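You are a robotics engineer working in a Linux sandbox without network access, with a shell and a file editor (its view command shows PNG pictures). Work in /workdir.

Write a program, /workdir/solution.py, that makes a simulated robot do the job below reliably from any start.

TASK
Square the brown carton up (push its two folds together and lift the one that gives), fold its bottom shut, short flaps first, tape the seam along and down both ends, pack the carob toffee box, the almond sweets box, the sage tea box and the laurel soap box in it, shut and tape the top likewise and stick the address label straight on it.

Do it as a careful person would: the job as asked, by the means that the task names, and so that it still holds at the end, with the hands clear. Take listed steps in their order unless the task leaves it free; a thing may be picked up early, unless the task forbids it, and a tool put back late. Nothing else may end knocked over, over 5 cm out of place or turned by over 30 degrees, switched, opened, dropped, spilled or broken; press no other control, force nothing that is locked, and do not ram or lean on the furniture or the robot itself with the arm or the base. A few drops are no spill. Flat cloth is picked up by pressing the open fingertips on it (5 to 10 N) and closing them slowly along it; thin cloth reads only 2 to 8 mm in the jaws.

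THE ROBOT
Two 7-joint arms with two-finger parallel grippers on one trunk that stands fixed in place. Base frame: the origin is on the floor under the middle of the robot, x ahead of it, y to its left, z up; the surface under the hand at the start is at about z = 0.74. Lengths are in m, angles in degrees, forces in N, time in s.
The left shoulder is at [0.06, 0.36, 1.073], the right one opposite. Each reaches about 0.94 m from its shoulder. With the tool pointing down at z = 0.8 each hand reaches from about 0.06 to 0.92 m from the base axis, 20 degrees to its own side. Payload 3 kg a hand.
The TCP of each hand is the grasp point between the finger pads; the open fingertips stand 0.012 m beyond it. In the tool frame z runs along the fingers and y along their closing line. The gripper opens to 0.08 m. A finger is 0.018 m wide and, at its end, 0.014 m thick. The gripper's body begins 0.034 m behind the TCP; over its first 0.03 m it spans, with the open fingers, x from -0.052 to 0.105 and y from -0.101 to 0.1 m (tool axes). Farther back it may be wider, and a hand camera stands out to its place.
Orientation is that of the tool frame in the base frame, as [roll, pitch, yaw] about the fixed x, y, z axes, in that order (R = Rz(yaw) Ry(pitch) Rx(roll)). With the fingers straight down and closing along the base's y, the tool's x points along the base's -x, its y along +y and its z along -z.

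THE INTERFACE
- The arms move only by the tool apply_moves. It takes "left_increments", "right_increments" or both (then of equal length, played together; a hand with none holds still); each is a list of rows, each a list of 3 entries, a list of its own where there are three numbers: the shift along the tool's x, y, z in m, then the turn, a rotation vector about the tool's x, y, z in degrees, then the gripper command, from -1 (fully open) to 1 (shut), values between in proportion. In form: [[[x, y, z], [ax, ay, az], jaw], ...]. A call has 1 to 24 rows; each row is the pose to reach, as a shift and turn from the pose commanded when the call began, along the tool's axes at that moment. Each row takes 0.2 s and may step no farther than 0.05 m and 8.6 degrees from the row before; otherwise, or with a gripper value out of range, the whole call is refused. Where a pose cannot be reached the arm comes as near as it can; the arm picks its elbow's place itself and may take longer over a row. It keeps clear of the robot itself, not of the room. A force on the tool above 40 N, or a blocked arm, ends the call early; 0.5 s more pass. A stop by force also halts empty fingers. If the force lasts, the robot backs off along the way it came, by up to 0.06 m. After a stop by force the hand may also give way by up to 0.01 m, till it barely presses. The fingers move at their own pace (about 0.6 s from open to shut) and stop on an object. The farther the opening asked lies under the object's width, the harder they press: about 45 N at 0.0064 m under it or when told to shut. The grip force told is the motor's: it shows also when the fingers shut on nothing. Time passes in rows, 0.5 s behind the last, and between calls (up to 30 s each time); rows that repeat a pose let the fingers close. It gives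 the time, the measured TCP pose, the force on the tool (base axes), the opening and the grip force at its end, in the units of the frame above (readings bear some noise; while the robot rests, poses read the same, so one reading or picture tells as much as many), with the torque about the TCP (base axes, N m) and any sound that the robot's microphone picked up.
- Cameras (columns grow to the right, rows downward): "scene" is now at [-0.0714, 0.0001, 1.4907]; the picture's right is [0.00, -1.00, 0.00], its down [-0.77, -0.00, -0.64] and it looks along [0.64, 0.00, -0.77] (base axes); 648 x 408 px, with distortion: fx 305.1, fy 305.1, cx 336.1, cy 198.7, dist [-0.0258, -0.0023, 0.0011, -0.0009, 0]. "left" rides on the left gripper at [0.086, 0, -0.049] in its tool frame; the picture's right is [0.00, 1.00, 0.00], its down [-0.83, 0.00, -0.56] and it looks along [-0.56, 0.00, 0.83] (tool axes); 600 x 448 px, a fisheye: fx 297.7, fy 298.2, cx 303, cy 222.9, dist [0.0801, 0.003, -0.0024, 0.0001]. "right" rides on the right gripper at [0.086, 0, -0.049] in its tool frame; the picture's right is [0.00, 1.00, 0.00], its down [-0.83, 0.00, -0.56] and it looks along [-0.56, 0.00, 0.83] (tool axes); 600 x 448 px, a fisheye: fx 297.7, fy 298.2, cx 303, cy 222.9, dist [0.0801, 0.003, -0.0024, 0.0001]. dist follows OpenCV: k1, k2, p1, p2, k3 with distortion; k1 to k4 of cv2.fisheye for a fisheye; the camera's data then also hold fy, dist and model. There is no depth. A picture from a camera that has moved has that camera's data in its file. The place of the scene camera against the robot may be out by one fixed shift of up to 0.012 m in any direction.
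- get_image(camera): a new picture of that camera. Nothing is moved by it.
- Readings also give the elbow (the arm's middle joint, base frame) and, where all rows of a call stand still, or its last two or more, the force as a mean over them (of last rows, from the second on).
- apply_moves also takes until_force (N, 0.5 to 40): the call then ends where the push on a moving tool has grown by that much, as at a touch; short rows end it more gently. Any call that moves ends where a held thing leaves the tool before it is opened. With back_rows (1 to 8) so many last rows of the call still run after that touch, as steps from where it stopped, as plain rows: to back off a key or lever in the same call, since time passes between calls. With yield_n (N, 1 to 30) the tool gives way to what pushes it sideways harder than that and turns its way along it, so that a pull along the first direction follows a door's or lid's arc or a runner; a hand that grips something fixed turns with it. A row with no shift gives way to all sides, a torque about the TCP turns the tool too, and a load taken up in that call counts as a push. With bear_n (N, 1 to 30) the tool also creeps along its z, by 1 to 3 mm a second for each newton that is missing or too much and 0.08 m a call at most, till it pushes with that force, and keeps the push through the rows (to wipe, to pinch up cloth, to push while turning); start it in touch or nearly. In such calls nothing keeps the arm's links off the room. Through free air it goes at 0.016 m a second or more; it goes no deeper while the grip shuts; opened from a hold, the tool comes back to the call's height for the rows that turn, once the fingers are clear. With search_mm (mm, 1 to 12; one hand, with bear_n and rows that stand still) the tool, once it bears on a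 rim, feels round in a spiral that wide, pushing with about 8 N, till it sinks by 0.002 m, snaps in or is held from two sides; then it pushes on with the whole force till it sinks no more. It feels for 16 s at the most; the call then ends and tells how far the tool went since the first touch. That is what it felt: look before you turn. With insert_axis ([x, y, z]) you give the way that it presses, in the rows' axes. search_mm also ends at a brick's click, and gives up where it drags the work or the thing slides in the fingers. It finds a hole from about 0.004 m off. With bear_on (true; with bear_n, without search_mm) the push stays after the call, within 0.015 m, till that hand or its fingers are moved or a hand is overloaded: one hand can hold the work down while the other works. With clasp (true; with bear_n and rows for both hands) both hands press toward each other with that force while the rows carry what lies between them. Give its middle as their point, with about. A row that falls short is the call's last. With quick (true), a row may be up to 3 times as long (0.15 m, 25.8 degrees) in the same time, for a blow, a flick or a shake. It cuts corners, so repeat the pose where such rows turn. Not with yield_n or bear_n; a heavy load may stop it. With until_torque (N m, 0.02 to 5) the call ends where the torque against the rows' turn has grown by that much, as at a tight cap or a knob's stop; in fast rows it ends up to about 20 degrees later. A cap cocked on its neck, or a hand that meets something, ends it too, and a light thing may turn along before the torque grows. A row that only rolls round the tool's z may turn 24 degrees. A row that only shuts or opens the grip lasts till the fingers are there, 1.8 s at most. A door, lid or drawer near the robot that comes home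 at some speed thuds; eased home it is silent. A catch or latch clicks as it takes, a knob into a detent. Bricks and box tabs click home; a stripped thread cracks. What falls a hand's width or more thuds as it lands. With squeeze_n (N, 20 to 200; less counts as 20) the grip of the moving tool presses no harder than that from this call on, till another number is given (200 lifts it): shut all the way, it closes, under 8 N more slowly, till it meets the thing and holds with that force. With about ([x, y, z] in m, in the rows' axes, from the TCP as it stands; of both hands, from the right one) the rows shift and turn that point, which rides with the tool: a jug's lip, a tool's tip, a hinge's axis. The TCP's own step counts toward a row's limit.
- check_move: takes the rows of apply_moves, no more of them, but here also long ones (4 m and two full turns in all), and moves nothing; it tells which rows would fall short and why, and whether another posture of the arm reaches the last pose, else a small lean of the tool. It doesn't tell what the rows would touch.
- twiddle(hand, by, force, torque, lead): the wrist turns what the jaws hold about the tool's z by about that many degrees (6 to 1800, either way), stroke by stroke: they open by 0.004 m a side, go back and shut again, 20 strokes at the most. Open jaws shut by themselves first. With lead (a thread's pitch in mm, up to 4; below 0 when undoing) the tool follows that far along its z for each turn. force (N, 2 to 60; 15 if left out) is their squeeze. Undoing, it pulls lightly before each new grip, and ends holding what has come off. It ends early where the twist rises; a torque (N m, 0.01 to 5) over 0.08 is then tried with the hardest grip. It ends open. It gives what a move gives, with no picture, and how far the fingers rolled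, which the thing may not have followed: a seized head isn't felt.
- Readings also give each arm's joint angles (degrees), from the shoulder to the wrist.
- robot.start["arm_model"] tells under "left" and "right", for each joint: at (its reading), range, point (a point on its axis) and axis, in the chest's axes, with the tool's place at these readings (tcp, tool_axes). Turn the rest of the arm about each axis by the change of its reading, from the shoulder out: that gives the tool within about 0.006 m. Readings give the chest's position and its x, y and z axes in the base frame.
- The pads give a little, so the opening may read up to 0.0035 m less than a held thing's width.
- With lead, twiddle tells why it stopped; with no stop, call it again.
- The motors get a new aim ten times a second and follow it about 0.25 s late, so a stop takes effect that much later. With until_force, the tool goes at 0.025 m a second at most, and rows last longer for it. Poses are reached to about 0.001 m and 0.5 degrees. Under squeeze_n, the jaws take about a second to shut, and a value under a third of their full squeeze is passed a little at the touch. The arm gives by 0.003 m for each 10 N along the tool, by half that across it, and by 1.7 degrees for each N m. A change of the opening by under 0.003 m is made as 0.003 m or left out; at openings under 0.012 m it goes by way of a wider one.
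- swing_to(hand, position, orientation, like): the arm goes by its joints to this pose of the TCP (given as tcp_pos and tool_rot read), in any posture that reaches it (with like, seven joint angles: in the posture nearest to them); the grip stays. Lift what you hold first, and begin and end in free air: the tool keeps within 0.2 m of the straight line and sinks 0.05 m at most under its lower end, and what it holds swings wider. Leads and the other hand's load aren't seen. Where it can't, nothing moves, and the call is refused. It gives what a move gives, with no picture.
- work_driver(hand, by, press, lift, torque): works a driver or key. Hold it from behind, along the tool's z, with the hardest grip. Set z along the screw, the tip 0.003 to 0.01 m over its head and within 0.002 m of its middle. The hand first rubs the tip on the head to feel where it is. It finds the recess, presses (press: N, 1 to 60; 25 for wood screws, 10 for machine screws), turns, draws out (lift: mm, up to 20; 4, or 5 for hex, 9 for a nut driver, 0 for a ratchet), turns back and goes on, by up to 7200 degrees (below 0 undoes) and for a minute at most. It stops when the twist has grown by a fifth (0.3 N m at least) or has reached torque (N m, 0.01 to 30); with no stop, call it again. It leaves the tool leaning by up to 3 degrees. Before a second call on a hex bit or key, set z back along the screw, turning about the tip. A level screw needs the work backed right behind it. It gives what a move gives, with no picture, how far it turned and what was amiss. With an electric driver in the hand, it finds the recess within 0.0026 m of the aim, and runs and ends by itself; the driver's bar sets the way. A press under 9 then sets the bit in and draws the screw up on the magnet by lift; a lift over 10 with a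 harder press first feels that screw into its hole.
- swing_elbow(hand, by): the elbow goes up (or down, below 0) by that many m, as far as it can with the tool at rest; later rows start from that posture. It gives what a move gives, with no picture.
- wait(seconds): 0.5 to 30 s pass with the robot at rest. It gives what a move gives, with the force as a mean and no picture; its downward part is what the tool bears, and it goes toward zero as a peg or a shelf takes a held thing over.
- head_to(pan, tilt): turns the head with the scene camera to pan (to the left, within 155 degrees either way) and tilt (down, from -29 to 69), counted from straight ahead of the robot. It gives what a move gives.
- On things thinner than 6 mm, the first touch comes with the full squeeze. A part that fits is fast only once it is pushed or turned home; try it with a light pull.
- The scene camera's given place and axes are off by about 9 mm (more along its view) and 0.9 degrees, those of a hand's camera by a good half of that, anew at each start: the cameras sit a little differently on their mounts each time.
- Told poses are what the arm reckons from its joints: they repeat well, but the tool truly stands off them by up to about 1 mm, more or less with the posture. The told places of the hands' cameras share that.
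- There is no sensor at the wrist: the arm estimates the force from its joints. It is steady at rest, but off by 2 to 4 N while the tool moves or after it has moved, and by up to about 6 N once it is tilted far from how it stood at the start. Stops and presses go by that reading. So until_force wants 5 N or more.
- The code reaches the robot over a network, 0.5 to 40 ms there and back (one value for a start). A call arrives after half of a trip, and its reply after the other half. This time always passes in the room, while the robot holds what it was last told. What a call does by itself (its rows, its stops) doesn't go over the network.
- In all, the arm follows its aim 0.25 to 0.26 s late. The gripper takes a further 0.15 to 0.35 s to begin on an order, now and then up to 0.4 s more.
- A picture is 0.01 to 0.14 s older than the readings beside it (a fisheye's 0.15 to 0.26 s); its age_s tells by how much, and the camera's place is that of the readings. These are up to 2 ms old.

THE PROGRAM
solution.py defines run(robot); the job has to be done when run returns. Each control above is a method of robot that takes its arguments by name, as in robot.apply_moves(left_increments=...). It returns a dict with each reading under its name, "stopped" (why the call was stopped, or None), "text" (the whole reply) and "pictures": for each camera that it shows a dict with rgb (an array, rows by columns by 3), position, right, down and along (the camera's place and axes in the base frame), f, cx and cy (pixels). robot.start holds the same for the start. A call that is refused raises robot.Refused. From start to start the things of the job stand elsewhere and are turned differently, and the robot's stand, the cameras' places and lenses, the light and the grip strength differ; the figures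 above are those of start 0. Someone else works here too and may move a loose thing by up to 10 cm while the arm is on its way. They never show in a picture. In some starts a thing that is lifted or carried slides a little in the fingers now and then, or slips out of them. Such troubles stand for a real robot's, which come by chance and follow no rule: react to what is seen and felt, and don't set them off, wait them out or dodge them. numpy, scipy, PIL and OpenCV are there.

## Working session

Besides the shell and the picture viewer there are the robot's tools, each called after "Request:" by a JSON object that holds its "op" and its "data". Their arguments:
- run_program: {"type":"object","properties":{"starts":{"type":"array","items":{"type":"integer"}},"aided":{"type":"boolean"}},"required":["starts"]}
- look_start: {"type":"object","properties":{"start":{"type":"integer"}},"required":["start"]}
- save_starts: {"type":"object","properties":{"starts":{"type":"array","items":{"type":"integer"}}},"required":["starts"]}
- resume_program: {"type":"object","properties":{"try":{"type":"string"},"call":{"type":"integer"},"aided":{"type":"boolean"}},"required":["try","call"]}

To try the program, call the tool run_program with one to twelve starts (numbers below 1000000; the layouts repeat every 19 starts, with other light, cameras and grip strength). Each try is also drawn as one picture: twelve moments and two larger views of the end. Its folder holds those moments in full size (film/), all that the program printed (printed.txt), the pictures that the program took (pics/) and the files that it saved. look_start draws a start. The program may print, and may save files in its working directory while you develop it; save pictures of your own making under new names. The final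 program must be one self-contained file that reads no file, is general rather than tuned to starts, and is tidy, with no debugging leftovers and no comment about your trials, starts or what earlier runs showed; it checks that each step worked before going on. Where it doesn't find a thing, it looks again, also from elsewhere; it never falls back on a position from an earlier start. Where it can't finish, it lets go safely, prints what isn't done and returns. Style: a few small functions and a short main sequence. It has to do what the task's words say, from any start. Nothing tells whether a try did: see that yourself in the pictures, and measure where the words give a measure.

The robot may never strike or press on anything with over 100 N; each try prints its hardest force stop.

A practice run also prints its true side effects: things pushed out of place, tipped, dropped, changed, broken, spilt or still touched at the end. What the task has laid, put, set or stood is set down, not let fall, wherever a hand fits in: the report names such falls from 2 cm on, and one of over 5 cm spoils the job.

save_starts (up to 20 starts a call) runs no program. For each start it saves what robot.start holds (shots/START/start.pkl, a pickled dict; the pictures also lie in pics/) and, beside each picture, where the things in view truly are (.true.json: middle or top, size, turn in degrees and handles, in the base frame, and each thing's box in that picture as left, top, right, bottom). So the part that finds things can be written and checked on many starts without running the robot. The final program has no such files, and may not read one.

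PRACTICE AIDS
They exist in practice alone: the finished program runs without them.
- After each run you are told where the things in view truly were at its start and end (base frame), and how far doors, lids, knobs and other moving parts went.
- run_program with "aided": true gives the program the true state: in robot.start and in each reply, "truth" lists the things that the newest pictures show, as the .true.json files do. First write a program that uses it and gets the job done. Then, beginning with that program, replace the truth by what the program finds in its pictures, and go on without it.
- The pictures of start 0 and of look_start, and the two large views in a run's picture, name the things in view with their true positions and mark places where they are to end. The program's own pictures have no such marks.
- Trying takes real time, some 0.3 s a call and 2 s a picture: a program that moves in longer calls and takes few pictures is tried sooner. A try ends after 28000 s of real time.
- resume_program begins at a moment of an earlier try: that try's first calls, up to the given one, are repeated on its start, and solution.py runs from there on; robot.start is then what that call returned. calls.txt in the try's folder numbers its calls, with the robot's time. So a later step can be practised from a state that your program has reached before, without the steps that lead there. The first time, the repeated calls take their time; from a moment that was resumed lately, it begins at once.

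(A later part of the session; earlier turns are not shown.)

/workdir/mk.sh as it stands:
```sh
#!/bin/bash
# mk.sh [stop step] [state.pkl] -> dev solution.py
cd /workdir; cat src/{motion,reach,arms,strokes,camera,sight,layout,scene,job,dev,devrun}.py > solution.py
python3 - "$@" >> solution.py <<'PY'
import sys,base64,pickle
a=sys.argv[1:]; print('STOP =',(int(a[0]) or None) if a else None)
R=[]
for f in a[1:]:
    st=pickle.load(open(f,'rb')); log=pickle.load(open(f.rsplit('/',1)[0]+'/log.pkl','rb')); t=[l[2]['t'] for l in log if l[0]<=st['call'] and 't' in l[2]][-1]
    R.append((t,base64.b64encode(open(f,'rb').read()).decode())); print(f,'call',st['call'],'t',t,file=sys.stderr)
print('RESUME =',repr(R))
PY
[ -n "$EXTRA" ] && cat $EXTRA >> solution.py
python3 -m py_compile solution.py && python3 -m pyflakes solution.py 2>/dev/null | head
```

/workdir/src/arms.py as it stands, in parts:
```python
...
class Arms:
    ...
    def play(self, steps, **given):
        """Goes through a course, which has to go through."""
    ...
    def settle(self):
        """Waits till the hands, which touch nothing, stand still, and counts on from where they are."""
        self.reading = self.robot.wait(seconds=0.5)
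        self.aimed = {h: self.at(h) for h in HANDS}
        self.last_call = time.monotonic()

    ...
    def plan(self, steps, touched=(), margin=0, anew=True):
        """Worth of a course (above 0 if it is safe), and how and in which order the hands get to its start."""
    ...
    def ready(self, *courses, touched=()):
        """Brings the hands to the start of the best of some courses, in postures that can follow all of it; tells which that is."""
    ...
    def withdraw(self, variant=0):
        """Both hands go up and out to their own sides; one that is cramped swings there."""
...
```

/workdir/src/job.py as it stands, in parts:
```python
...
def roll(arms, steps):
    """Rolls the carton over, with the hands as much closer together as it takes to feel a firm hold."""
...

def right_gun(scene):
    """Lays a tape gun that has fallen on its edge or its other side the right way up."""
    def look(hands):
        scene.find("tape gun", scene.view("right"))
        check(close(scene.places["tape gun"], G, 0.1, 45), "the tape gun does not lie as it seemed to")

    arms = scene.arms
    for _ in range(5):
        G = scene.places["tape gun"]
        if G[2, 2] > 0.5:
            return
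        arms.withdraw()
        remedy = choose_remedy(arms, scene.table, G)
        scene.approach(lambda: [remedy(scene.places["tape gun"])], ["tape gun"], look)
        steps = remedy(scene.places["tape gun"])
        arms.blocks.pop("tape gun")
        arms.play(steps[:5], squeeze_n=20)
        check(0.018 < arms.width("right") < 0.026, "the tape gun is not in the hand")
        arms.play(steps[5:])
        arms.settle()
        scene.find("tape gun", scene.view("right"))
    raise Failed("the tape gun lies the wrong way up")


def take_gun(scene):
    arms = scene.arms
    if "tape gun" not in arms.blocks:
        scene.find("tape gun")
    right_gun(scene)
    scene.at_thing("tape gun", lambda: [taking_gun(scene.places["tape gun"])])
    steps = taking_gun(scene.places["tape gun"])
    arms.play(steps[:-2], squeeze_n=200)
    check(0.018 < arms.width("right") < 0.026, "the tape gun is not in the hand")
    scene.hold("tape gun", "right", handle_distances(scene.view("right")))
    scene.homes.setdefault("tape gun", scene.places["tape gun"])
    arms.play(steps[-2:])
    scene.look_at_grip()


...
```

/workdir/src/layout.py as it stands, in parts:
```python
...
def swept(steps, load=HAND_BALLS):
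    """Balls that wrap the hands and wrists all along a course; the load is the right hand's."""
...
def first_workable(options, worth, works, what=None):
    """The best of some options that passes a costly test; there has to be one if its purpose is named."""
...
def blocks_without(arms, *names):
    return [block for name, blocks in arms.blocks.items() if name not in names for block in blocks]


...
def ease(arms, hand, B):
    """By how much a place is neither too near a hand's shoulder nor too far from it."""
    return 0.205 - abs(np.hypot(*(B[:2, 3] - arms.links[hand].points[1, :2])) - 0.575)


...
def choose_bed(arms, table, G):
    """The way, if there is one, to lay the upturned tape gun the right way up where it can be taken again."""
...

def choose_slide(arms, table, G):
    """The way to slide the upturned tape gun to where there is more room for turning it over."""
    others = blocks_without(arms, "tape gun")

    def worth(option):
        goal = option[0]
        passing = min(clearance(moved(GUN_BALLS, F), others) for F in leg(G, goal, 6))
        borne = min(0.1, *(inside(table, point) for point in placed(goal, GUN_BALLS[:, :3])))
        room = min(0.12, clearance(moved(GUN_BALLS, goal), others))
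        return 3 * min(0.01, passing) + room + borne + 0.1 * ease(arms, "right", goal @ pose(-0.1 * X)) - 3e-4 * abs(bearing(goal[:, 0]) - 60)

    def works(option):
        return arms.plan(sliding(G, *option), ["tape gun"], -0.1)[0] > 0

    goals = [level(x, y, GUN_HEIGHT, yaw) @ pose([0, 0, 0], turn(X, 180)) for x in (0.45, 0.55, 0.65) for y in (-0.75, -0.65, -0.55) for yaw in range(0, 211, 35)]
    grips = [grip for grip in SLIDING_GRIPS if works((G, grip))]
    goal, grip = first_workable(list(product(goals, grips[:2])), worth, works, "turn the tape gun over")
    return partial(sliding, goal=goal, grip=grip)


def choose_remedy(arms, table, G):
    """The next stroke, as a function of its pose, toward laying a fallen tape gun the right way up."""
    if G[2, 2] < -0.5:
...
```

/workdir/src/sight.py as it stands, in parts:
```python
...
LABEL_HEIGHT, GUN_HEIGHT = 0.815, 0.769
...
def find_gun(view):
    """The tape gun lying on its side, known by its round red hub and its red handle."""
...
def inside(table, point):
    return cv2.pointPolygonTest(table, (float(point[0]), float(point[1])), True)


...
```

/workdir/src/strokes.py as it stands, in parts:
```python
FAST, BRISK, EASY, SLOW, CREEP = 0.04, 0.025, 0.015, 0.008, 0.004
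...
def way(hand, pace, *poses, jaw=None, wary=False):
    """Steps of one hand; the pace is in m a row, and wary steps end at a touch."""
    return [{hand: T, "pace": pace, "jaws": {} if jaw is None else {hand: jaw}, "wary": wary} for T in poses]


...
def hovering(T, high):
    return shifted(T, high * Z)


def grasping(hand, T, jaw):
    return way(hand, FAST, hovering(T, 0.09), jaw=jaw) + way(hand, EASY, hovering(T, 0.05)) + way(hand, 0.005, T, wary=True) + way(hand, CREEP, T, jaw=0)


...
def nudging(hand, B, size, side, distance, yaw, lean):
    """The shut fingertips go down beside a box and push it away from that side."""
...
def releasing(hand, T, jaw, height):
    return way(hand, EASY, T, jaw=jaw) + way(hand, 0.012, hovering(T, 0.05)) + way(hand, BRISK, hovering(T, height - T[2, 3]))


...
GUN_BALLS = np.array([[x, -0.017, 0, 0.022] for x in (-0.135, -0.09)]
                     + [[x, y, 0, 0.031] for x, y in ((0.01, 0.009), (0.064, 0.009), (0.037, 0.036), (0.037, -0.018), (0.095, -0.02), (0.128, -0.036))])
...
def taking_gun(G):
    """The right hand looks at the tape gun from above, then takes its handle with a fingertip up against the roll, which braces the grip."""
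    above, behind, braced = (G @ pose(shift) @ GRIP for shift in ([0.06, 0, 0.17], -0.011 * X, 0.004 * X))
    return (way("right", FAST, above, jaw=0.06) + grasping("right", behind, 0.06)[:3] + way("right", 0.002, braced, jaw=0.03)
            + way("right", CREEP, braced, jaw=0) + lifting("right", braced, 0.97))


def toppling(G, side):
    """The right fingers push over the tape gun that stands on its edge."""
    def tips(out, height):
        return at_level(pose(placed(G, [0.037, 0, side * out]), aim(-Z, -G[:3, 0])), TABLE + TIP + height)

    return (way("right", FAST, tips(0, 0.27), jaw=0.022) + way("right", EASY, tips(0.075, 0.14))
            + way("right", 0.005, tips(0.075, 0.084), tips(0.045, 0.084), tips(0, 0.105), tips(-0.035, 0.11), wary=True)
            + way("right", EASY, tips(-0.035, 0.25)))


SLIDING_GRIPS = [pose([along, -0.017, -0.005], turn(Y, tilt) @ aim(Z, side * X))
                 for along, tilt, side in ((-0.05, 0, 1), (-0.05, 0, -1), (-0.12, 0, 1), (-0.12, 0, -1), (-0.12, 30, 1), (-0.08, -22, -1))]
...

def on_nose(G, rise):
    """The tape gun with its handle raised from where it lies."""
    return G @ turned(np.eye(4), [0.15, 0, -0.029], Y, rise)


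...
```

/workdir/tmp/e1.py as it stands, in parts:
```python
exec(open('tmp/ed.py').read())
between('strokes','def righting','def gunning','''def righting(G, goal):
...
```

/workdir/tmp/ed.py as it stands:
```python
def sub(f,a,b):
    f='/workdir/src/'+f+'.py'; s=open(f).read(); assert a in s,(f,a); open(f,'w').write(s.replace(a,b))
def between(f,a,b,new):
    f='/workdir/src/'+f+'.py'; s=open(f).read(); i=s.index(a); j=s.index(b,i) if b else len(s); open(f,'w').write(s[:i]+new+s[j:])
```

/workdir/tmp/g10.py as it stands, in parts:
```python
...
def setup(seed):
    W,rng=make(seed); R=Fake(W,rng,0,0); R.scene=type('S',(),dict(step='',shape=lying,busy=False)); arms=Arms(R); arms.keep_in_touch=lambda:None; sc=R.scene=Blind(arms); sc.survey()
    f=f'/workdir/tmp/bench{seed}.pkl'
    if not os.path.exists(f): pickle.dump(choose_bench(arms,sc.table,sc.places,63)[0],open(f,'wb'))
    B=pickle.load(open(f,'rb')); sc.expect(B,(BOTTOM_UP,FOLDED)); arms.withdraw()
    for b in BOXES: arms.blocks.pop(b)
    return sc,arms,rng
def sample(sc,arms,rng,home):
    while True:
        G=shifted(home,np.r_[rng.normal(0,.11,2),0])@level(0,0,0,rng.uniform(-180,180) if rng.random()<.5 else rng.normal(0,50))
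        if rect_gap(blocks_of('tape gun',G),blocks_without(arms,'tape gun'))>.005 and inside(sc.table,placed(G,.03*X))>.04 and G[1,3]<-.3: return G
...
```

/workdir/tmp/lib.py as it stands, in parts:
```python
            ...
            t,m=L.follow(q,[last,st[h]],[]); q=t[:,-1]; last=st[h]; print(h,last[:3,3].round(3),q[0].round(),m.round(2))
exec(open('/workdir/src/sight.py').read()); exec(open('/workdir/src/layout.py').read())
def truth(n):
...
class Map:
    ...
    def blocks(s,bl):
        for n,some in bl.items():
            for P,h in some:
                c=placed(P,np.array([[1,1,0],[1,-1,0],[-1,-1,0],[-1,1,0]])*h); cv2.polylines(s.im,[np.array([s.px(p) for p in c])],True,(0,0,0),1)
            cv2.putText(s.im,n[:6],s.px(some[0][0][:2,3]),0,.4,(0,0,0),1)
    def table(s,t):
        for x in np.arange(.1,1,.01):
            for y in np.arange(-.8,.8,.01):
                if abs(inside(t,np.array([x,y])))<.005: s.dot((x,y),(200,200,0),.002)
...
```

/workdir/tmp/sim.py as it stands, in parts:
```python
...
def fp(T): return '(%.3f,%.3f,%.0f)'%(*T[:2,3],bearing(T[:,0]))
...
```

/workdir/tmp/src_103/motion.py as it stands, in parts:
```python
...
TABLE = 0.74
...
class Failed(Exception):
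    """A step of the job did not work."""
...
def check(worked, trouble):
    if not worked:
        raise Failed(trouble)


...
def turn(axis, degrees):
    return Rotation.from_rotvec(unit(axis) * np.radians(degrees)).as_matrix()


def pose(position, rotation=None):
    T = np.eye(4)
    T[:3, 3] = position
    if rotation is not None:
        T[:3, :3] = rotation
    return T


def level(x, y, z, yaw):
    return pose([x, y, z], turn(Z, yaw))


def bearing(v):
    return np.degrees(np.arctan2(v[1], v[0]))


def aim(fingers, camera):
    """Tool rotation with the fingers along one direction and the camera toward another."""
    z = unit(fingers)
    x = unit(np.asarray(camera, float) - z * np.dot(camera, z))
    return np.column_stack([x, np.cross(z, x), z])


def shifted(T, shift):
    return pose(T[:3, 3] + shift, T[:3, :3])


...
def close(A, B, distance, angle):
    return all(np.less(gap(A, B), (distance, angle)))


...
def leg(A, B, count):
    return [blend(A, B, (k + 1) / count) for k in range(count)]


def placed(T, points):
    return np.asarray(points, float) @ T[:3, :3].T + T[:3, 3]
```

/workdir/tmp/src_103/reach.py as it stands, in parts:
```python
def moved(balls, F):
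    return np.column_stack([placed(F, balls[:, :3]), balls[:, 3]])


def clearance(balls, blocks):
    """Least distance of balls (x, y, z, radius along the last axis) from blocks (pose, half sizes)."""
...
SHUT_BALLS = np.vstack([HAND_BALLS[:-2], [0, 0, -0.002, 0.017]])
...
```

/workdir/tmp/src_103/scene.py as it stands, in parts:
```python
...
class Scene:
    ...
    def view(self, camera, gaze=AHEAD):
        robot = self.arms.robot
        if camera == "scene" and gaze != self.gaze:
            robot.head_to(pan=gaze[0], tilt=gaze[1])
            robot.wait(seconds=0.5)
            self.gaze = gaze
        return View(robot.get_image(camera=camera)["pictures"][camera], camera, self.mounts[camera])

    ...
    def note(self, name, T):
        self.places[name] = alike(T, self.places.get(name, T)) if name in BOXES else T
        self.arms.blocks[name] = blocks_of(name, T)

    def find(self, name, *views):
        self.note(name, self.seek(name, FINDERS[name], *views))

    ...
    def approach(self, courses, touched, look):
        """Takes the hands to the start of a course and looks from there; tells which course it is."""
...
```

```bash
cd /workdir && export OMP_NUM_THREADS=1; cp -r src tmp/src_109; cat > tmp/e.py <<'E'
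exec(open('tmp/ed.py').read())
between('strokes','SLIDING_GRIPS = ','def on_nose','''def raking(G, heading, yaw, lean):
    """The right fingertips go down beside the tape gun and push it over the table, toward the middle of its roll."""
    F = level(*placed(G, 0.03 * X)[:2], GUN_HEIGHT + 0.008, heading)
    back = max(r - x for x, y, _, r in moved(GUN_BALLS, np.linalg.inv(F) @ G) if abs(y) < r + 0.025)
    return nudging("right", F, [2 * back], 0, 0.1, yaw, lean)


''')
between('layout','def choose_slide',None,'''def choose_rake(arms, table, G):
    """The way to push the fallen tape gun to where there is more room for taking it."""
    others = blocks_without(arms, "tape gun")

    @cache
    def gain(heading, distance=0.1):
        goal = shifted(G, distance * turn(Z, heading)[:, 0])
        passing = min(clearance(moved(GUN_BALLS, F), others) for F in leg(G, goal, 3))
        borne = min(0.1, *(inside(table, point) for point in placed(goal, GUN_BALLS[2:, :3])))
        room = min(0.15, clearance(moved(GUN_BALLS, goal), others))
        return 3 * min(0.01, passing) + room + 2 * borne + 0.5 * ease(arms, "right", goal @ pose(-0.1 * X))

    def worth(push):
        room = clearance(swept(raking(G, *push)[:3], SHUT_BALLS), others + arms.blocks["tape gun"])
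        return gain(push[0]) + 10 * min(0.005, room) - 1e-4 * abs(push[2]) - 0.005 * (push[1] % 180 > 0)

    pushes = [push for push in product(range(0, 360, 30), range(0, 360, 90), (0, 30, -20)) if gain(push[0]) > gain(0, 0) - 0.02]
    push = first_workable([push for push in pushes if worth(push) > gain(push[0])], worth,
                          lambda push: arms.plan(raking(G, *push), ["tape gun"])[0] > 0, "take the tape gun")
    return lambda G: raking(G, *push)


def choose_remedy(arms, table, G):
    """The next stroke, as a function of its pose, that a fallen tape gun needs before it can be taken, if any."""
    def able(steps, margin=0):
        return arms.plan(steps, ["tape gun"], margin)[0] > 0

    if G[2, 2] > 0.5:
        return None if able(taking_gun(G), -0.15) else choose_rake(arms, table, G)
    if G[2, 2] < -0.5:
        return choose_bed(arms, table, G) or choose_rake(arms, table, G)
    return partial(toppling, side=first_workable((1, -1), float, lambda side: able(toppling(G, side)), "push the tape gun over"))
''')
between('job','def right_gun','def take_gun','''def right_gun(scene):
    """Lays a tape gun that has fallen the right way up, where there is room to take it."""
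    def look(hands):
        scene.find("tape gun", scene.view("right"))
        check(close(scene.places["tape gun"], G, 0.1, 45), "the tape gun does not lie as it seemed to")

    arms = scene.arms
    for _ in range(5):
        G = scene.places["tape gun"]
        if G[2, 2] > 0.5 and close(G, scene.homes.get("tape gun", G), 0.02, 10):
            return
        arms.withdraw()
        remedy = choose_remedy(arms, scene.table, G)
        if not remedy:
            return
        scene.approach(lambda: [remedy(scene.places["tape gun"])], ["tape gun"], look)
        arms.blocks.pop("tape gun")
        arms.play(remedy(scene.places["tape gun"]), squeeze_n=20)
        arms.settle()
        scene.find("tape gun", scene.view("right"))
    raise Failed("the tape gun does not come to lie as it should")


''')
E
python3 tmp/e.py
cat > tmp/g12.py <<'E'
import sys
A=sys.argv[1:]
sys.argv=['x','0','0']
exec(open('/workdir/tmp/g10.py').read().split("if __name__=='__main__':\n  for")[0])
def chain_of(sc,arms,U):
    out=[fp(U)]
    for k in range(6):
        sc.note('tape gun',U)
        try: r=choose_remedy(arms,sc.table,U)
        except Failed: return out+['FAIL']
        if r is None or hasattr(r,'func'): return out
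        push=r.__closure__[0].cell_contents; U=shifted(U,.09*turn(Z,push[0])[:,0]); out.append(str(push))
    return out+['LOOP']
if not A:
  for seed,(x,y,yaw) in [(14,(.556,-.513,-62)),(2,(0.341,-0.458,25)),(4,(0.346,-0.425,18)),(10,(0.351,-0.468,-14)),(11,(0.486,-0.423,-5)),(13,(0.590,-0.324,17)),(17,(0.731,-0.869,-174)),(17,(0.570,-0.432,-10))]:
    sc,arms,rng=setup(seed); t0=time.time()
    if seed==14: arms.blocks['carton']=[]; sc.note('leaflet',level(.577,-.22,TABLE,-12))
    P(seed,*chain_of(sc,arms,level(x,y,GUN_HEIGHT,yaw)@pose([0,0,0],turn(X,180))),'%.0fs'%(time.time()-t0),flush=True)
else:
  for seed in range(int(A[0]),int(A[1])+1):
    sc,arms,rng=setup(seed); home=sc.places['tape gun']
    for k in range(6):
        G=sample(sc,arms,rng,home)
        for n,U in (('take',G),('up',G@pose([0,0,0],turn(X,180)))):
            c=chain_of(sc,arms,U)
            if len(c)>1: P(seed,n,*c,flush=True)
E
(timeout 1500 python3 tmp/g12.py 0 18 > tmp/sa.txt 2>&1 &) ; python3 tmp/g12.py | cut -c1-200;  EXTRA=tmp/x9.py ./mk.sh 0
```

```text
14 (0.556,-0.513,-62) (180, 90, 0) 10s
2 (0.341,-0.458,25) (300, 270, 0) 9s
4 (0.346,-0.425,18) (300, 270, 0) (300, 180, 0) 15s
10 (0.351,-0.468,-14) (330, 180, 30) (330, 90, -20) 20s
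11 (0.486,-0.423,-5) (210, 180, 0) (270, 0, 0) (300, 0, 30) 28s
13 (0.590,-0.324,17) FAIL 9s
17 (0.731,-0.869,-174) (30, 180, -20) FAIL 29s
17 (0.570,-0.432,-10) (30, 0, 30) (60, 90, 0) FAIL 30s
```

Request:
{"op": "resume_program", "data": {"try": "104_start90", "call": 118, "aided": true}}

```text
start 90: the program ran to its end; ended at 428 s after 187 calls; force stops 0; side effects: none; picture: runs/110_start90/film.png
truly, at the start (base frame, m): brown carton middle [0.35, -0.18, 0.742], turned -91.0 degrees; carob toffee box middle [0.302, -0.003, 0.756], turned 175.0 degrees; brown carton inside top [0.31, -0.179, 0.818], turned -91.0 degrees; almond sweets box middle [0.3, 0.11, 0.758], turned 141.0 degrees; sage tea box middle [0.419, -0.008, 0.76], turned -133.0 degrees; laurel soap box middle [0.436, 0.149, 0.755], turned -95.0 degrees; address label middle [0.547, 0.09, 0.815], turned -108.0 degrees; label feeder middle [0.571, 0.083, 0.777], turned -108.0 degrees; brown carton back top flap middle [0.432, -0.33, 0.751], turned to 0.0 degrees (shut 90.0, open 0.0); leaflet middle [0.674, -0.242, 0.873], turned -102.0 degrees; brown carton back wall middle [0.349, -0.33, 0.751], turned to 178.0 degrees (shut 90.0, open 0.0); brown carton front top flap middle [0.434, -0.18, 0.742], turned to 0.0 degrees (shut 90.0, open 0.0); brown carton left top flap middle [0.43, -0.155, 0.748], turned to 0.0 degrees (shut 90.0, open 0.0); brown carton back bottom flap middle [0.265, -0.329, 0.751], turned to 0.0 degrees (shut 90.0, open 0.0); brown carton left wall middle [0.35, -0.155, 0.748], turned to 2.0 degrees (shut 90.0, open 0.0); red tape gun middle [0.472, -0.646, 0.769], turned 10.0 degrees
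truly, at the end (base frame, m): brown carton middle [0.34, -0.178, 0.742], turned -88.0 degrees; carob toffee box middle [0.302, -0.003, 0.756], turned 175.0 degrees; brown carton inside top [0.301, -0.179, 0.818], turned -88.0 degrees; almond sweets box middle [0.3, 0.11, 0.758], turned 141.0 degrees; sage tea box middle [0.419, -0.008, 0.76], turned -133.0 degrees; laurel soap box middle [0.436, 0.149, 0.755], turned -95.0 degrees; address label middle [0.547, 0.09, 0.815], turned -108.0 degrees; red tape gun middle [0.554, -0.57, 0.769], turned -1.0 degrees; brown carton right top flap middle [0.426, -0.35, 0.744], turned to -0.0 degrees (shut 90.0, open 0.0); brown carton back top flap middle [0.429, -0.324, 0.751], turned to 0.5 degrees (shut 90.0, open 0.0); brown carton right wall middle [0.347, -0.353, 0.744], turned to 2.0 degrees (shut 90.0, open 0.0); brown carton back wall middle [0.346, -0.327, 0.751], turned to 178.0 degrees (shut 90.0, open 0.0); brown carton back bottom flap middle [0.262, -0.33, 0.751], turned to 0.0 degrees (shut 90.0, open 0.0)
truly, parts that move: brown carton back top flap turns from 90 (shut) to 0 (open) degrees: 0 at the start, 0 to 0.5 on the way, 0.5 at the end; brown carton back wall turns from 90 (shut) to 0 (open) degrees: 178 at the start, 178 to 178 on the way, 178 at the end; brown carton front top flap turns from 90 (shut) to 0 (open) degrees: 0 at the start, 0 to 0 on the way, 0 at the end; brown carton left top flap turns from 90 (shut) to 0 (open) degrees: 0 at the start, 0 to 0.4 on the way, 0.4 at the end; brown carton back bottom flap turns from 90 (shut) to 0 (open) degrees: 0 at the start, 0 to 0 on the way, 0 at the end; brown carton left wall turns from 90 (shut) to 0 (open) degrees: 2 at the start, 2 to 2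 on the way, 2 at the end; brown carton front bottom flap turns from 90 (shut) to 0 (open) degrees: 0 at the start, 0 to 0 on the way, -0 at the end; brown carton left bottom flap turns from 90 (shut) to 0 (open) degrees: 0 at the start, 0 to 0 on the way, 0 at the end
['the arms find no way to their next place', 'the arms find no way to their next place', 'the arms find no way to their next place']
```

```bash
cd /workdir && grep -v "pic \|wait\|head_" runs/110_start90/log.txt | sed 's/ b[bt][0-9-].*lw[0-9.]*//; s/ b[bt][0-9-][0-9. bw-]*//' | cut -c1-200 | sed -n 10,85p; cat tmp/sa.txt
```

```text
  note tape g (0.532,-0.499,-61) err[-15 23] 3.5
#8 161s apply L[0.480 0.510 1.160] F[0.9 -1.6 0.3] w80
#9 162s apply R[0.480 -0.510 1.138] F[-0.5 -2.8 -0.5] w80
  WITHDRAW [] []
#10 176s apply R[0.419 -0.302 0.881] F[0.9 -0.1 0.2] w0
  ready 0 / 1 3.14 l0r1 0s
#19 185s apply R[0.480 -0.460 1.160] F[-0.2 0.1 -2.0] w0
#20 186s apply L[0.480 0.460 1.160] F[2.2 -1.2 -0.3] w80
  ready 0 / 1 3.52 r0l0 0s
  note tape g (0.538,-0.491,-61) err[-14 25] 2.6
  NOT POISED []
#23 188s apply R[0.480 -0.510 1.159] F[0.4 0.8 0.0] w0
#24 189s apply L[0.480 0.510 1.160] F[1.5 -2.4 -1.0] w80
  WITHDRAW ['-0.01 r2l0'] []
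#25 190s apply R[0.480 -0.510 1.159] F[0.7 -0.1 -0.4] w0
#26 192s swing R[0.425 -0.296 1.137] F[1.4 0.1 0.0] w0
#27 194s apply R[0.424 -0.294 0.880] F[-0.9 0.6 -1.0] w0
  enter right True dq [ 1  0 -1  0 -1  0  1] [-22 -46  33 147   6  65  63]
  ready 0 / 1 2.75 r2l0 0s
#36 203s apply R[0.480 -0.460 1.160] F[-0.4 -0.5 -0.4] w0
#37 204s apply L[0.480 0.460 1.159] F[0.4 -0.9 1.3] w80
  ready 0 / 1 3.57 r0l0 0s
  note tape g (0.539,-0.490,-59) err[-18 22] 2.9
  NOT POISED []
#40 206s apply L[0.480 0.510 1.160] F[-0.4 -3.1 0.0] w80
#41 207s apply R[0.480 -0.509 1.160] F[0.3 0.3 -0.3] w0
  WITHDRAW [] []
#42 208s apply L[0.480 0.510 1.160] F[-0.7 -1.0 0.2] w80
#43 209s apply R[0.480 -0.510 1.160] F[-0.3 0.4 -0.4] w0
  WITHDRAW ['-0.05 l0r1'] []
#44 210s apply L[0.500 0.410 1.180] F[2.4 -2.0 0.0] w80
#45 212s apply R[0.500 -0.409 1.179] F[-0.4 -1.3 -0.4] w0
  WITHDRAW ['-0.05 l0r1', '-0.00 l0r1'] []
#46 214s apply R[0.425 -0.293 0.880] F[0.2 -0.4 0.1] w0
  ready 0 / 1 2.98 l0r0 1s
#55 223s apply R[0.480 -0.460 1.160] F[-0.2 -0.6 -1.6] w0
#56 224s apply L[0.480 0.460 1.159] F[1.7 -2.2 -0.1] w80
  ready 0 / 1 3.58 r0l0 0s
  note tape g (0.542,-0.487,-56) err[-16 22] 2.6
  NOT POISED []
#59 226s apply R[0.500 -0.409 1.180] F[0.2 -1.4 -0.8] w0
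#60 227s apply L[0.501 0.410 1.180] F[1.2 0.1 1.0] w80
  WITHDRAW [] []
#61 228s apply L[0.479 0.510 1.180] F[0.8 -0.6 -0.9] w80
#62 230s apply R[0.480 -0.510 1.180] F[0.3 0.4 -0.8] w0 
  WITHDRAW ['-0.19 l0r0'] []
#63 231s apply L[0.500 0.410 1.199] F[1.0 -0.2 -1.1] w80 
#64 233s apply R[0.500 -0.409 1.200] F[-0.1 -1.0 -0.5] w0 
  WITHDRAW ['-0.19 l0r0', '-0.14 l0r0'] []
#65 234s apply L[0.520 0.309 1.240] F[1.5 -0.3 0.2] w80 
#66 235s apply R[0.520 -0.310 1.240] F[-0.1 -1.2 -1.5] w0 
  WITHDRAW ['-0.19 l0r0', '-0.14 l0r0', '-0.09 l0r0'] []
#67 237s apply L[0.540 0.210 1.299] F[1.1 -0.4 1.3] w80 
#68 238s apply R[0.540 -0.210 1.300] F[-0.4 -1.0 0.3] w0 
  WITHDRAW ['-0.19 l0r0', '-0.14 l0r0', '-0.09 l0r0', '-0.04 l0r1'] []
  FAILED the arms find no way to their next place insist:1608 take_gun:1943 right_gun:1931 approach:1552 ready:373 ['-0.19 l0r0', '-0.14 l0r0', '-0.09 l0r0', '-0.04 l0r1'] []
the arms find no way to their next place
#69 239s apply L[0.541 0.210 1.300] F[0.5 -1.3 -1.6] w80 
#70 241s apply R[0.540 -0.210 1.299] F[-0.5 -1.1 0.0] w30 
#72 244s apply R[0.480 -0.511 1.260] F[0.0 0.6 -0.8] w30 
#73 246s apply L[0.481 0.510 1.260] F[1.1 -1.0 1.1] w80 
  WITHDRAW ['-0.19 l0r0', '-0.14 l0r0', '-0.09 l0r0', '-0.04 l0r1'] []
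  LET GO done
#74 247s apply L[0.480 0.510 1.260] F[1.2 0.3 -1.0] w80 
#75 248s apply R[0.480 -0.510 1.260] F[0.6 -0.8 -0.4] w30 
  WITHDRAW ['-0.19 l0r0', '-0.14 l0r0', '-0.09 l0r0', '-0.04 l0r1'] []
#76 252s apply R[0.512 -0.409 0.983] F[-1.2 -0.8 -0.1] w60
  ready 0 / 1 3.33 r0l0 0s
  note tape g (0.560,-0.499,-54) err[-2 5] 0.6
  NOT POISED []
#79 255s apply R[0.480 -0.511 1.137] F[0.7 1.4 0.9] w60
#80 256s apply L[0.480 0.510 1.260] F[1.5 -1.6 -1.3] w80
  WITHDRAW ['-0.36 r2l0'] []
#81 258s apply L[0.499 0.410 1.280] F[1.5 -1.0 -1.1] w80
#82 259s apply R[0.500 -0.411 1.157] F[-0.4 -1.6 0.0] w60
  WITHDRAW ['-0.36 r2l0', '-0.31 r2l0'] []
1 take (0.680,-0.896,-20) (60, 90, -20) FAIL
1 up (0.640,-0.525,-94) (240, 180, 0)
2 up (0.341,-0.458,25) (300, 270, 0)
2 up (0.392,-0.524,-29) (300, 180, 30)
4 up (0.346,-0.425,18) (300, 270, 0) (300, 180, 0)
4 up (0.554,-0.404,-30) (270, 180, 0)
4 up (0.421,-0.428,-40) (240, 180, 0) (300, 180, 30)
5 up (0.392,-0.478,-76) (300, 180, 0)
5 up (0.460,-0.528,-101) (330, 180, 0)
5 take (0.335,-0.395,-94) FAIL
5 up (0.335,-0.395,-94) FAIL
6 take (0.763,-0.736,79) (270, 270, 0) (330, 180, -20) FAIL
6 up (0.763,-0.736,79) (270, 270, 0) (300, 180, 0) FAIL
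6 up (0.516,-0.504,-44) (240, 0, 0)
8 up (0.511,-0.497,-51) (330, 180, 0)
9 up (0.403,-0.334,-20) (0, 180, 0) (240, 180, 0)
10 up (0.351,-0.468,-14) (330, 180, 30) (330, 90, -20)
10 up (0.547,-0.516,-83) (300, 180, 0)
10 up (0.587,-0.394,-17) (270, 0, 0)
11 up (0.486,-0.423,-5) (210, 180, 0) (270, 0, 0) (330, 270, -20)
13 up (0.590,-0.324,17) FAIL
14 up (0.395,-0.458,-3) (270, 180, 0) (270, 180, 0)
14 up (0.507,-0.599,-116) (270, 180, 0)
14 up (0.644,-0.677,-110) (180, 180, 0) (240, 0, 0)
16 take (0.545,-0.417,-116) (270, 180, 30)
16 up (0.545,-0.417,-116) (270, 0, 0)
17 up (0.520,-0.509,-36) (330, 270, -20) (300, 270, 30)
17 up (0.441,-0.592,-97) (300, 180, -20)
17 take (0.731,-0.869,-174) (30, 180, -20) FAIL
17 up (0.731,-0.869,-174) (30, 180, -20) FAIL
17 take (0.570,-0.432,-10) FAIL
17 up (0.570,-0.432,-10) (30, 0, 30) (60, 90, 0) FAIL
```

```bash
cd /workdir && export OMP_NUM_THREADS=1; cat > tmp/e.py <<'E'
exec(open('tmp/ed.py').read())
sub('strokes','def toppling(G, side):','''def overlooking(G):
    """Courses that each end with the right hand's camera over the tape gun."""
    return [way("right", FAST, pose([*G[:2, 3], 1.06] + 0.08 * side, aim(-Z, side))) for side in (-X, Y, X, -Y)]


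def toppling(G, side):''')
between('layout','''    pushes = [push for push in product(range(0, 360, 30), range(0, 360, 90)''',None,'''    pushes = product(range(0, 360, 30), range(0, 360, 90), (0, 30, -20))
    pushes = [push for push in pushes if gain(0, 0) - 0.02 < gain(push[0]) < worth(push)]
    push = first_workable(pushes, worth, lambda push: arms.plan(raking(G, push), ["tape gun"])[0] > 0)
    return push and partial(raking, push=push)


def choose_remedy(arms, table, G):
    """The next stroke, as a function of its pose, that helps toward taking a fallen tape gun, if there is one."""
    def able(steps, margin=0):
        return arms.plan(steps, ["tape gun"], margin)[0] > 0

    if G[2, 2] > 0.5:
        return None if able(taking_gun(G), -0.15) else choose_rake(arms, table, G)
    if G[2, 2] < -0.5:
        return choose_bed(arms, table, G) or choose_rake(arms, table, G)
    return next((partial(toppling, side=side) for side in (1, -1) if able(toppling(G, side))), None)
''')
sub('layout','raking(G, *push)[:3]','raking(G, push)[:3]')
sub('layout','"""The way to push the fallen tape gun to','"""The way, if there is one, to push the fallen tape gun to')
sub('strokes','def raking(G, heading, yaw, lean):','def raking(G, push):')
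sub('strokes','''    F = level(*placed(G, 0.03 * X)[:2], GUN_HEIGHT + 0.008, heading)''','''    heading, yaw, lean = push
    F = level(*placed(G, 0.03 * X)[:2], GUN_HEIGHT + 0.008, heading)''')
between('job','def right_gun','def take_gun','''def right_gun(scene):
    """Lays a tape gun that has fallen the right way up, where there is room to take it."""
    def look(hands):
        seen = find_gun(scene.view("right"))
        if seen is not None and close(seen, places["tape gun"], 0.1, 45):
            scene.note("tape gun", seen)

    arms, places = scene.arms, scene.places
    arms.withdraw()
    for _ in range(5):
        arms.ready(*overlooking(places["tape gun"]))
        scene.find("tape gun", scene.view("right"))
        remedy = choose_remedy(arms, scene.table, places["tape gun"])
        if not remedy:
            break
        scene.approach(lambda: [remedy(places["tape gun"])], ["tape gun"], look)
        arms.blocks.pop("tape gun")
        arms.play(remedy(places["tape gun"]), squeeze_n=20)
        arms.settle()
        scene.find("tape gun", scene.view("right"))
    check(places["tape gun"][2, 2] > 0.5, "the tape gun cannot be laid the right way up")


''')
sub('job','''    right_gun(scene)
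''','''    G = scene.places["tape gun"]
    if G[2, 2] < 0.5 or not close(G, scene.homes.get("tape gun", G), 0.03, 15):
        right_gun(scene)
''')
E
python3 tmp/e.py; sed -i "s/if r is None or hasattr(r,'func'): return out/if r is None: return out+['NONE']*int(U[2,2]<.5)\n        if r.func is not raking: return out/; s/r.__closure__\[0\].cell_contents/r.keywords['push']/" tmp/g12.py; EXTRA=tmp/x9.py ./mk.sh 0
```

```text
(no output)
```

Request:
{"op": "resume_program", "data": {"try": "104_start90", "call": 118, "aided": true}}

```text
start 90: the program ran to its end; ended at 401 s after 166 calls; force stops 0; side effects: none; picture: runs/111_start90/film.png
truly, at the start (base frame, m): brown carton middle [0.35, -0.18, 0.742], turned -91.0 degrees; carob toffee box middle [0.302, -0.003, 0.756], turned 175.0 degrees; brown carton inside top [0.31, -0.179, 0.818], turned -91.0 degrees; almond sweets box middle [0.3, 0.11, 0.758], turned 141.0 degrees; sage tea box middle [0.419, -0.008, 0.76], turned -133.0 degrees; laurel soap box middle [0.436, 0.149, 0.755], turned -95.0 degrees; address label middle [0.547, 0.09, 0.815], turned -108.0 degrees; label feeder middle [0.571, 0.083, 0.777], turned -108.0 degrees; brown carton back top flap middle [0.432, -0.33, 0.751], turned to 0.0 degrees (shut 90.0, open 0.0); leaflet middle [0.674, -0.242, 0.873], turned -102.0 degrees; brown carton back wall middle [0.349, -0.33, 0.751], turned to 178.0 degrees (shut 90.0, open 0.0); brown carton front top flap middle [0.434, -0.18, 0.742], turned to 0.0 degrees (shut 90.0, open 0.0); brown carton left top flap middle [0.43, -0.155, 0.748], turned to 0.0 degrees (shut 90.0, open 0.0); brown carton back bottom flap middle [0.265, -0.329, 0.751], turned to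 0.0 degrees (shut 90.0, open 0.0); brown carton left wall middle [0.35, -0.155, 0.748], turned to 2.0 degrees (shut 90.0, open 0.0); red tape gun middle [0.472, -0.646, 0.769], turned 10.0 degrees
truly, at the end (base frame, m): brown carton middle [0.32, -0.169, 0.742], turned -78.0 degrees; carob toffee box middle [0.302, -0.003, 0.756], turned 175.0 degrees; brown carton inside top [0.281, -0.178, 0.818], turned -78.0 degrees; almond sweets box middle [0.3, 0.11, 0.758], turned 141.0 degrees; sage tea box middle [0.419, -0.008, 0.76], turned -133.0 degrees; laurel soap box middle [0.436, 0.149, 0.755], turned -95.0 degrees; address label middle [0.547, 0.09, 0.815], turned -108.0 degrees; red tape gun middle [0.554, -0.566, 0.769], turned -1.0 degrees; brown carton right top flap middle [0.434, -0.324, 0.744], turned to -0.0 degrees (shut 90.0, open 0.0); brown carton right wall middle [0.356, -0.341, 0.744], turned to 2.0 degrees (shut 90.0, open 0.0); brown carton back top flap middle [0.433, -0.299, 0.751], turned to 0.4 degrees (shut 90.0, open 0.0); brown carton back wall middle [0.351, -0.316, 0.751], turned to 178.0 degrees (shut 90.0, open 0.0); brown carton back bottom flap middle [0.269, -0.333, 0.751], turned to 0.0 degrees (shut 90.0, open 0.0); leaflet middle [0.676, -0.219, 0.873], turned -102.0 degrees
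truly, parts that move: brown carton back top flap turns from 90 (shut) to 0 (open) degrees: 0 at the start, 0 to 0.5 on the way, 0.4 at the end; brown carton back wall turns from 90 (shut) to 0 (open) degrees: 178 at the start, 178 to 178 on the way, 178 at the end; brown carton front top flap turns from 90 (shut) to 0 (open) degrees: 0 at the start, 0 to 0 on the way, 0 at the end; brown carton left top flap turns from 90 (shut) to 0 (open) degrees: 0 at the start, 0 to 0 on the way, 0 at the end; brown carton back bottom flap turns from 90 (shut) to 0 (open) degrees: 0 at the start, 0 to 0 on the way, 0 at the end; brown carton left wall turns from 90 (shut) to 0 (open) degrees: 2 at the start, 2 to 2 on the way, 2 at the end; brown carton right top flap turns from 90 (shut) to 0 (open) degrees: -0 at the start, -0 to -0 on the way, -0 at the end; brown carton right wall turns from 90 (shut) to 0 (open) degrees: 2 at the start, 2 to 2 on the way, 2 at the end
[]
```

```bash
cd /workdir && grep -v "pic \|wait\|head_" runs/111_start90/log.txt | sed 's/ b[bt][0-9-].*lw[0-9.]*//; s/ b[bt][0-9-][0-9. bw-]*//' | cut -c1-200 | sed -n 10,85p
```

```text
  note tape g (0.532,-0.499,-61) err[-15 23] 3.5
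#8 161s apply L[0.480 0.510 1.160] F[0.9 -1.6 0.3] w80
#9 162s apply R[0.480 -0.510 1.138] F[-0.5 -2.8 -0.5] w80
  WITHDRAW [] []
#10 166s apply R[0.532 -0.579 1.060] F[-0.3 0.4 -0.3] w80
  ready 3 / 4 3.64 l0r0 0s
  note tape g (0.549,-0.526,-65) err[1 -6] 0.3
#13 181s apply R[0.455 -0.368 0.887] F[-0.5 -0.8 0.8] w0t0.0 bw178.0 ft0.0 lt0.0 rb-0.0 rt-0.0 rw2.0
   gun [553 -516 767] -65.0 176
  ready 0 / 1 3.58 l0r0 0s
  note tape g (0.550,-0.515,-60) err[-3 1] 4.8
#19 185s apply R[0.458 -0.355 0.887] F[-0.2 -1.7 -0.9] w0
   gun [553 -516 767] -65.0 176
#21 186s apply R[0.458 -0.355 0.816] F[-0.3 -0.6 -0.1] w0
   gun [554 -515 767] -64.0 175
#23 189s apply R[0.458 -0.355 0.776] F[0.0 -0.9 1.4] w0
   gun [554 -515 767] -64.0 175
#25 193s apply R[0.508 -0.441 0.777] F[0.5 -1.2 -0.3] w0
   gun [553 -515 767] -63.0 176
#27 195s apply R[0.508 -0.442 0.886] F[-0.3 -1.3 -1.2] w0
   gun [554 -514 767] -63.0 176
  note tape g (0.549,-0.520,-61) err[-6 -6] 1.7
#31 199s apply R[0.549 -0.600 1.060] F[-0.2 -0.2 -1.4] w0rt-0.0 rw2.0
  ready 3 / 4 3.63 r0l0 0s
  note tape g (0.556,-0.521,-62) err[-0 -8] 0.1
#34 214s apply R[0.636 -0.511 0.888] F[0.4 -0.5 -0.8] w0ft0.0 lt0.0 rb-0.0 rt-0.0 rw2.0
   gun [557 -511 767] -61.0 176
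  ready 0 / 1 3.28 l0r0 0s
  note tape g (0.570,-0.524,-58) err[13 -14] 3.0
#38 216s apply R[0.652 -0.510 0.886] F[-0.5 -0.5 -0.6] w0ft0.0 lt0.0 rb-0.0 rt-0.0 rw2.0
   gun [558 -510 767] -61.0 176
#40 218s apply R[0.653 -0.509 0.816] F[-0.4 -0.5 0.6] w0ft0.0 lt0.0 rb-0.0 rt-0.0 rw2.0
   gun [558 -510 767] -61.0 176
#42 220s apply R[0.653 -0.510 0.776] F[-0.3 0.3 0.2] w0ft0.0 lt0.0 rb-0.0 rt-0.0 rw2.0
   gun [559 -509 767] -61.0 175
#44 224s apply R[0.567 -0.561 0.776] F[-1.2 -1.3 -1.4] w0t0.0 bw178.0 ft0.0 rb-0.0 rt-0.0 rw2.0
   gun [493 -522 769] -100.0 180
#46 226s apply R[0.566 -0.560 0.885] F[0.8 -1.8 -0.8] w0t0.0 bw178.0 ft0.0 rb-0.0 rt-0.0 rw2.0
   gun [493 -522 769] -100.0 180
  note tape g (0.483,-0.509,-98) err[-10 13] 1.5
#53 232s apply R[0.482 -0.589 1.060] F[0.9 -0.7 -0.1] w0rb-0.0 rt-0.0 rw2.0
  ready 3 / 4 3.63 r0l0 0s
  note tape g (0.483,-0.509,-98) err[-10 13] 1.7
#57 247s apply R[0.478 -0.700 0.888] F[0.2 0.1 0.1] w0rb-0.0 rt-0.0 rw2.0
   gun [493 -522 769] -100.0 180
  ready 0 / 1 3.63 r0l0 0s
#63 251s apply R[0.478 -0.700 0.887] F[1.3 -0.6 0.1] w0t0.0 bw178.0 rb-0.0 rw2.0
   gun [493 -522 769] -100.0 180
#65 253s apply R[0.478 -0.700 0.817] F[0.2 -0.9 0.9] w0t0.0 bw178.0 rb-0.0 rw2.0
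   gun [493 -522 769] -100.0 180
#67 255s apply R[0.478 -0.701 0.777] F[0.5 0.9 0.9] w0t0.0 bw178.0 rb-0.0 rw2.0
   gun [493 -522 769] -100.0 180
#69 259s apply R[0.478 -0.601 0.777] F[0.2 0.6 -0.4] w0t0.0 bw178.0 ft0.0 rb-0.0 rw2.0
   gun [483 -444 769] -95.0 179
#71 261s apply R[0.478 -0.600 0.886] F[0.7 -0.6 -1.9] w0t0.0 bw178.0 ft0.0 rb-0.0 rw2.0
   gun [483 -444 769] -95.0 179
  note tape g (0.471,-0.432,-94) err[-12 12] 1.0
#78 267s apply R[0.472 -0.512 1.060] F[0.5 -0.6 -1.0] w0t0.0 bw178.0 rb-0.0 rw2.0
  ready 3 / 4 3.63 l0r0 0s
  note tape g (0.471,-0.432,-94) err[-12 12] 0.7
#82 280s apply R[0.468 -0.622 0.887] F[0.3 0.2 -0.7] w0t0.0 bw178.0 rb-0.0 rw2.0
   gun [483 -444 769] -95.0 179
  ready 0 / 1 3.63 r0l0 0s
#88 285s apply R[0.469 -0.622 0.887] F[-1.1 -0.1 -1.1] w0t0.0 bw178.0 rb-0.0 rw2.0
   gun [483 -444 769] -95.0 179
#90 286s apply R[0.469 -0.622 0.817] F[0.4 -0.4 0.1] w0t0.0 bw178.0 rb-0.0 rw2.0
   gun [483 -444 769] -95.0 179
#92 289s apply R[0.469 -0.622 0.777] F[0.1 -0.1 0.9] w0t0.0 bw178.0 ft0.0 rb-0.0 rw2.0
   gun [483 -444 769] -95.0 179
#94 293s apply R[0.469 -0.521 0.777] F[0.3 0.2 -0.6] w0t0.0 bw178.0 ft0.0 lt0.0 rb-0.0 rw2.0
   gun [493 -405 767] -78.0 176
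#96 295s apply R[0.468 -0.521 0.886] F[0.1 -0.6 -1.2] w0t0.0 bw178.0 ft0.0 lt0.0 rb-0.0 rw2.0
   gun [494 -405 767] -78.0 176
  note tape g (0.482,-0.394,-75) err[-12 11] 2.7
#103 300s apply R[0.482 -0.475 1.060] F[0.6 -0.2 -0.9] w0t0.0 bw178.0 rb-0.0 rw2.0
  ready 3 / 4 3.63 l0r0 0s
```

```bash
cd /workdir && export OMP_NUM_THREADS=1; cat > tmp/e.py <<'E'
exec(open('tmp/ed.py').read())
between('strokes','def raking','def on_nose','''SLIDING_GRIPS = [pose([along, 0, 0.005], turn(Y, -tilt) @ aim(-Z, side * X))
                 for along, tilt, side in ((-0.05, 0, 1), (-0.05, 0, -1), (-0.12, 0, 1), (-0.12, 0, -1), (-0.12, 30, 1), (-0.08, -22, -1))]


def sliding(G, goal, grip):
    """The right hand takes the tape gun by its handle, whichever side is up, and slides it over the table."""
    track = [level(*placed(F, -0.017 * Y), bearing(F[:, 0])) @ grip for F in [G, *leg(G, goal, 4)]]
    return (way("right", FAST, hovering(track[0], 0.22), jaw=0.06) + grasping("right", track[0], 0.06)
            + way("right", SLOW, *(hovering(T, 0.002) for T in track)) + releasing("right", track[-1], 0.06, 1.0))


''')
between('layout','def choose_rake','def choose_remedy','''def choose_slide(arms, table, G):
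    """The way, if there is one, to slide the fallen tape gun to where there is more room."""
    others = blocks_without(arms, "tape gun")

    def worth(option):
        goal = option[0]
        passing = min(clearance(moved(GUN_BALLS, F), others) for F in leg(G, goal, 6))
        borne = min(0.1, *(inside(table, point) for point in placed(goal, GUN_BALLS[:, :3])))
        room = min(0.12, clearance(moved(GUN_BALLS, goal), others))
        return 3 * min(0.01, passing) + room + borne + 0.1 * ease(arms, "right", goal @ pose(-0.1 * X)) - 3e-4 * abs(bearing(goal[:, 0]) - 60)

    def works(option):
        return arms.plan(sliding(G, *option), ["tape gun"])[0] > 0

    upside = pose([0, 0, 0], turn(X, 180 * (G[2, 2] < 0)))
    goals = [level(x, y, GUN_HEIGHT, yaw) @ upside for x in (0.45, 0.55, 0.65) for y in (-0.75, -0.65, -0.55) for yaw in range(0, 211, 35)]
    grips = [grip for grip in SLIDING_GRIPS if works((G, grip))]
    option = first_workable(list(product(goals, grips[:2])), worth, works)
    return option and partial(sliding, goal=option[0], grip=option[1])


''')
s=open('src/layout.py').read(); open('src/layout.py','w').write(s.replace('choose_rake','choose_slide'))
E
python3 tmp/e.py; sed -i "s/if r.func is not raking: return out/if r.func is not sliding: return out/; s/push=r.keywords\['push'\].*/U=r.keywords['goal']; out.append(fp(U))/" tmp/g12.py; (timeout 1500 python3 tmp/g12.py 0 18 > tmp/sa.txt 2>&1 &) ; EXTRA=tmp/x9.py ./mk.sh 0; sed -n '1,2p;162,168p' runs/111_start90/calls.txt; tail -1 runs/111_start90/calls.txt
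```

```text
1 1.0 s wait
2 3.7 s apply_moves
162 224.2 s apply_moves
163 224.2 s get_image
164 226.4 s apply_moves
165 226.4 s get_image
166 227.4 s wait
167 227.5 s get_image
168 228.9 s head_to
284 400.8 s get_image
```

Request:
{"op": "resume_program", "data": {"try": "111_start90", "call": 166, "aided": true}}

```text
start 90: the program ran to its end; ended at 389 s after 104 calls; force stops 0; side effects: none; picture: runs/112_start90/film.png
truly, at the start (base frame, m): brown carton middle [0.35, -0.18, 0.742], turned -91.0 degrees; carob toffee box middle [0.302, -0.003, 0.756], turned 175.0 degrees; brown carton inside top [0.31, -0.179, 0.818], turned -91.0 degrees; almond sweets box middle [0.3, 0.11, 0.758], turned 141.0 degrees; sage tea box middle [0.419, -0.008, 0.76], turned -133.0 degrees; laurel soap box middle [0.436, 0.149, 0.755], turned -95.0 degrees; address label middle [0.547, 0.09, 0.815], turned -108.0 degrees; label feeder middle [0.571, 0.083, 0.777], turned -108.0 degrees; brown carton back top flap middle [0.432, -0.33, 0.751], turned to 0.0 degrees (shut 90.0, open 0.0); leaflet middle [0.674, -0.242, 0.873], turned -102.0 degrees; brown carton back wall middle [0.349, -0.33, 0.751], turned to 178.0 degrees (shut 90.0, open 0.0); brown carton front top flap middle [0.434, -0.18, 0.742], turned to 0.0 degrees (shut 90.0, open 0.0); brown carton left top flap middle [0.43, -0.155, 0.748], turned to 0.0 degrees (shut 90.0, open 0.0); brown carton back bottom flap middle [0.265, -0.329, 0.751], turned to 0.0 degrees (shut 90.0, open 0.0); brown carton left wall middle [0.35, -0.155, 0.748], turned to 2.0 degrees (shut 90.0, open 0.0); red tape gun middle [0.472, -0.646, 0.769], turned 10.0 degrees
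truly, at the end (base frame, m): brown carton middle [0.35, -0.18, 0.742], turned -91.0 degrees; carob toffee box middle [0.302, -0.003, 0.756], turned 175.0 degrees; brown carton inside top [0.31, -0.179, 0.818], turned -91.0 degrees; almond sweets box middle [0.3, 0.11, 0.758], turned 141.0 degrees; sage tea box middle [0.419, -0.008, 0.76], turned -133.0 degrees; laurel soap box middle [0.436, 0.149, 0.755], turned -95.0 degrees; address label middle [0.547, 0.09, 0.815], turned -108.0 degrees; red tape gun middle [0.554, -0.57, 0.769], turned -1.0 degrees; brown carton right top flap middle [0.428, -0.355, 0.744], turned to -0.0 degrees (shut 90.0, open 0.0); brown carton back top flap middle [0.432, -0.33, 0.751], turned to 0.0 degrees (shut 90.0, open 0.0); brown carton right wall middle [0.348, -0.355, 0.744], turned to 2.0 degrees (shut 90.0, open 0.0); brown carton back wall middle [0.349, -0.33, 0.751], turned to 178.0 degrees (shut 90.0, open 0.0); leaflet middle [0.673, -0.227, 0.873], turned -101.0 degrees; brown carton back bottom flap middle [0.265, -0.329, 0.751], turned to 0.0 degrees (shut 90.0, open 0.0); brown carton front top flap middle [0.434, -0.18, 0.742], turned to 0.0 degrees (shut 90.0, open 0.0)
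truly, parts that move: brown carton back top flap turns from 90 (shut) to 0 (open) degrees: 0 at the start, 0 to 0 on the way, 0 at the end; brown carton back wall turns from 90 (shut) to 0 (open) degrees: 178 at the start, 178 to 178 on the way, 178 at the end; brown carton front top flap turns from 90 (shut) to 0 (open) degrees: 0 at the start, 0 to 0 on the way, 0 at the end; brown carton left top flap turns from 90 (shut) to 0 (open) degrees: 0 at the start, 0 to 0 on the way, 0 at the end; brown carton back bottom flap turns from 90 (shut) to 0 (open) degrees: 0 at the start, 0 to 0 on the way, 0 at the end; brown carton left wall turns from 90 (shut) to 0 (open) degrees: 2 at the start, 2 to 2 on the way, 2 at the end; brown carton front bottom flap turns from 90 (shut) to 0 (open) degrees: 0 at the start, 0 to 0 on the way, 0 at the end; brown carton right top flap turns from 90 (shut) to 0 (open) degrees: -0 at the start, -0 to -0 on the way, -0 at the end
[]
```

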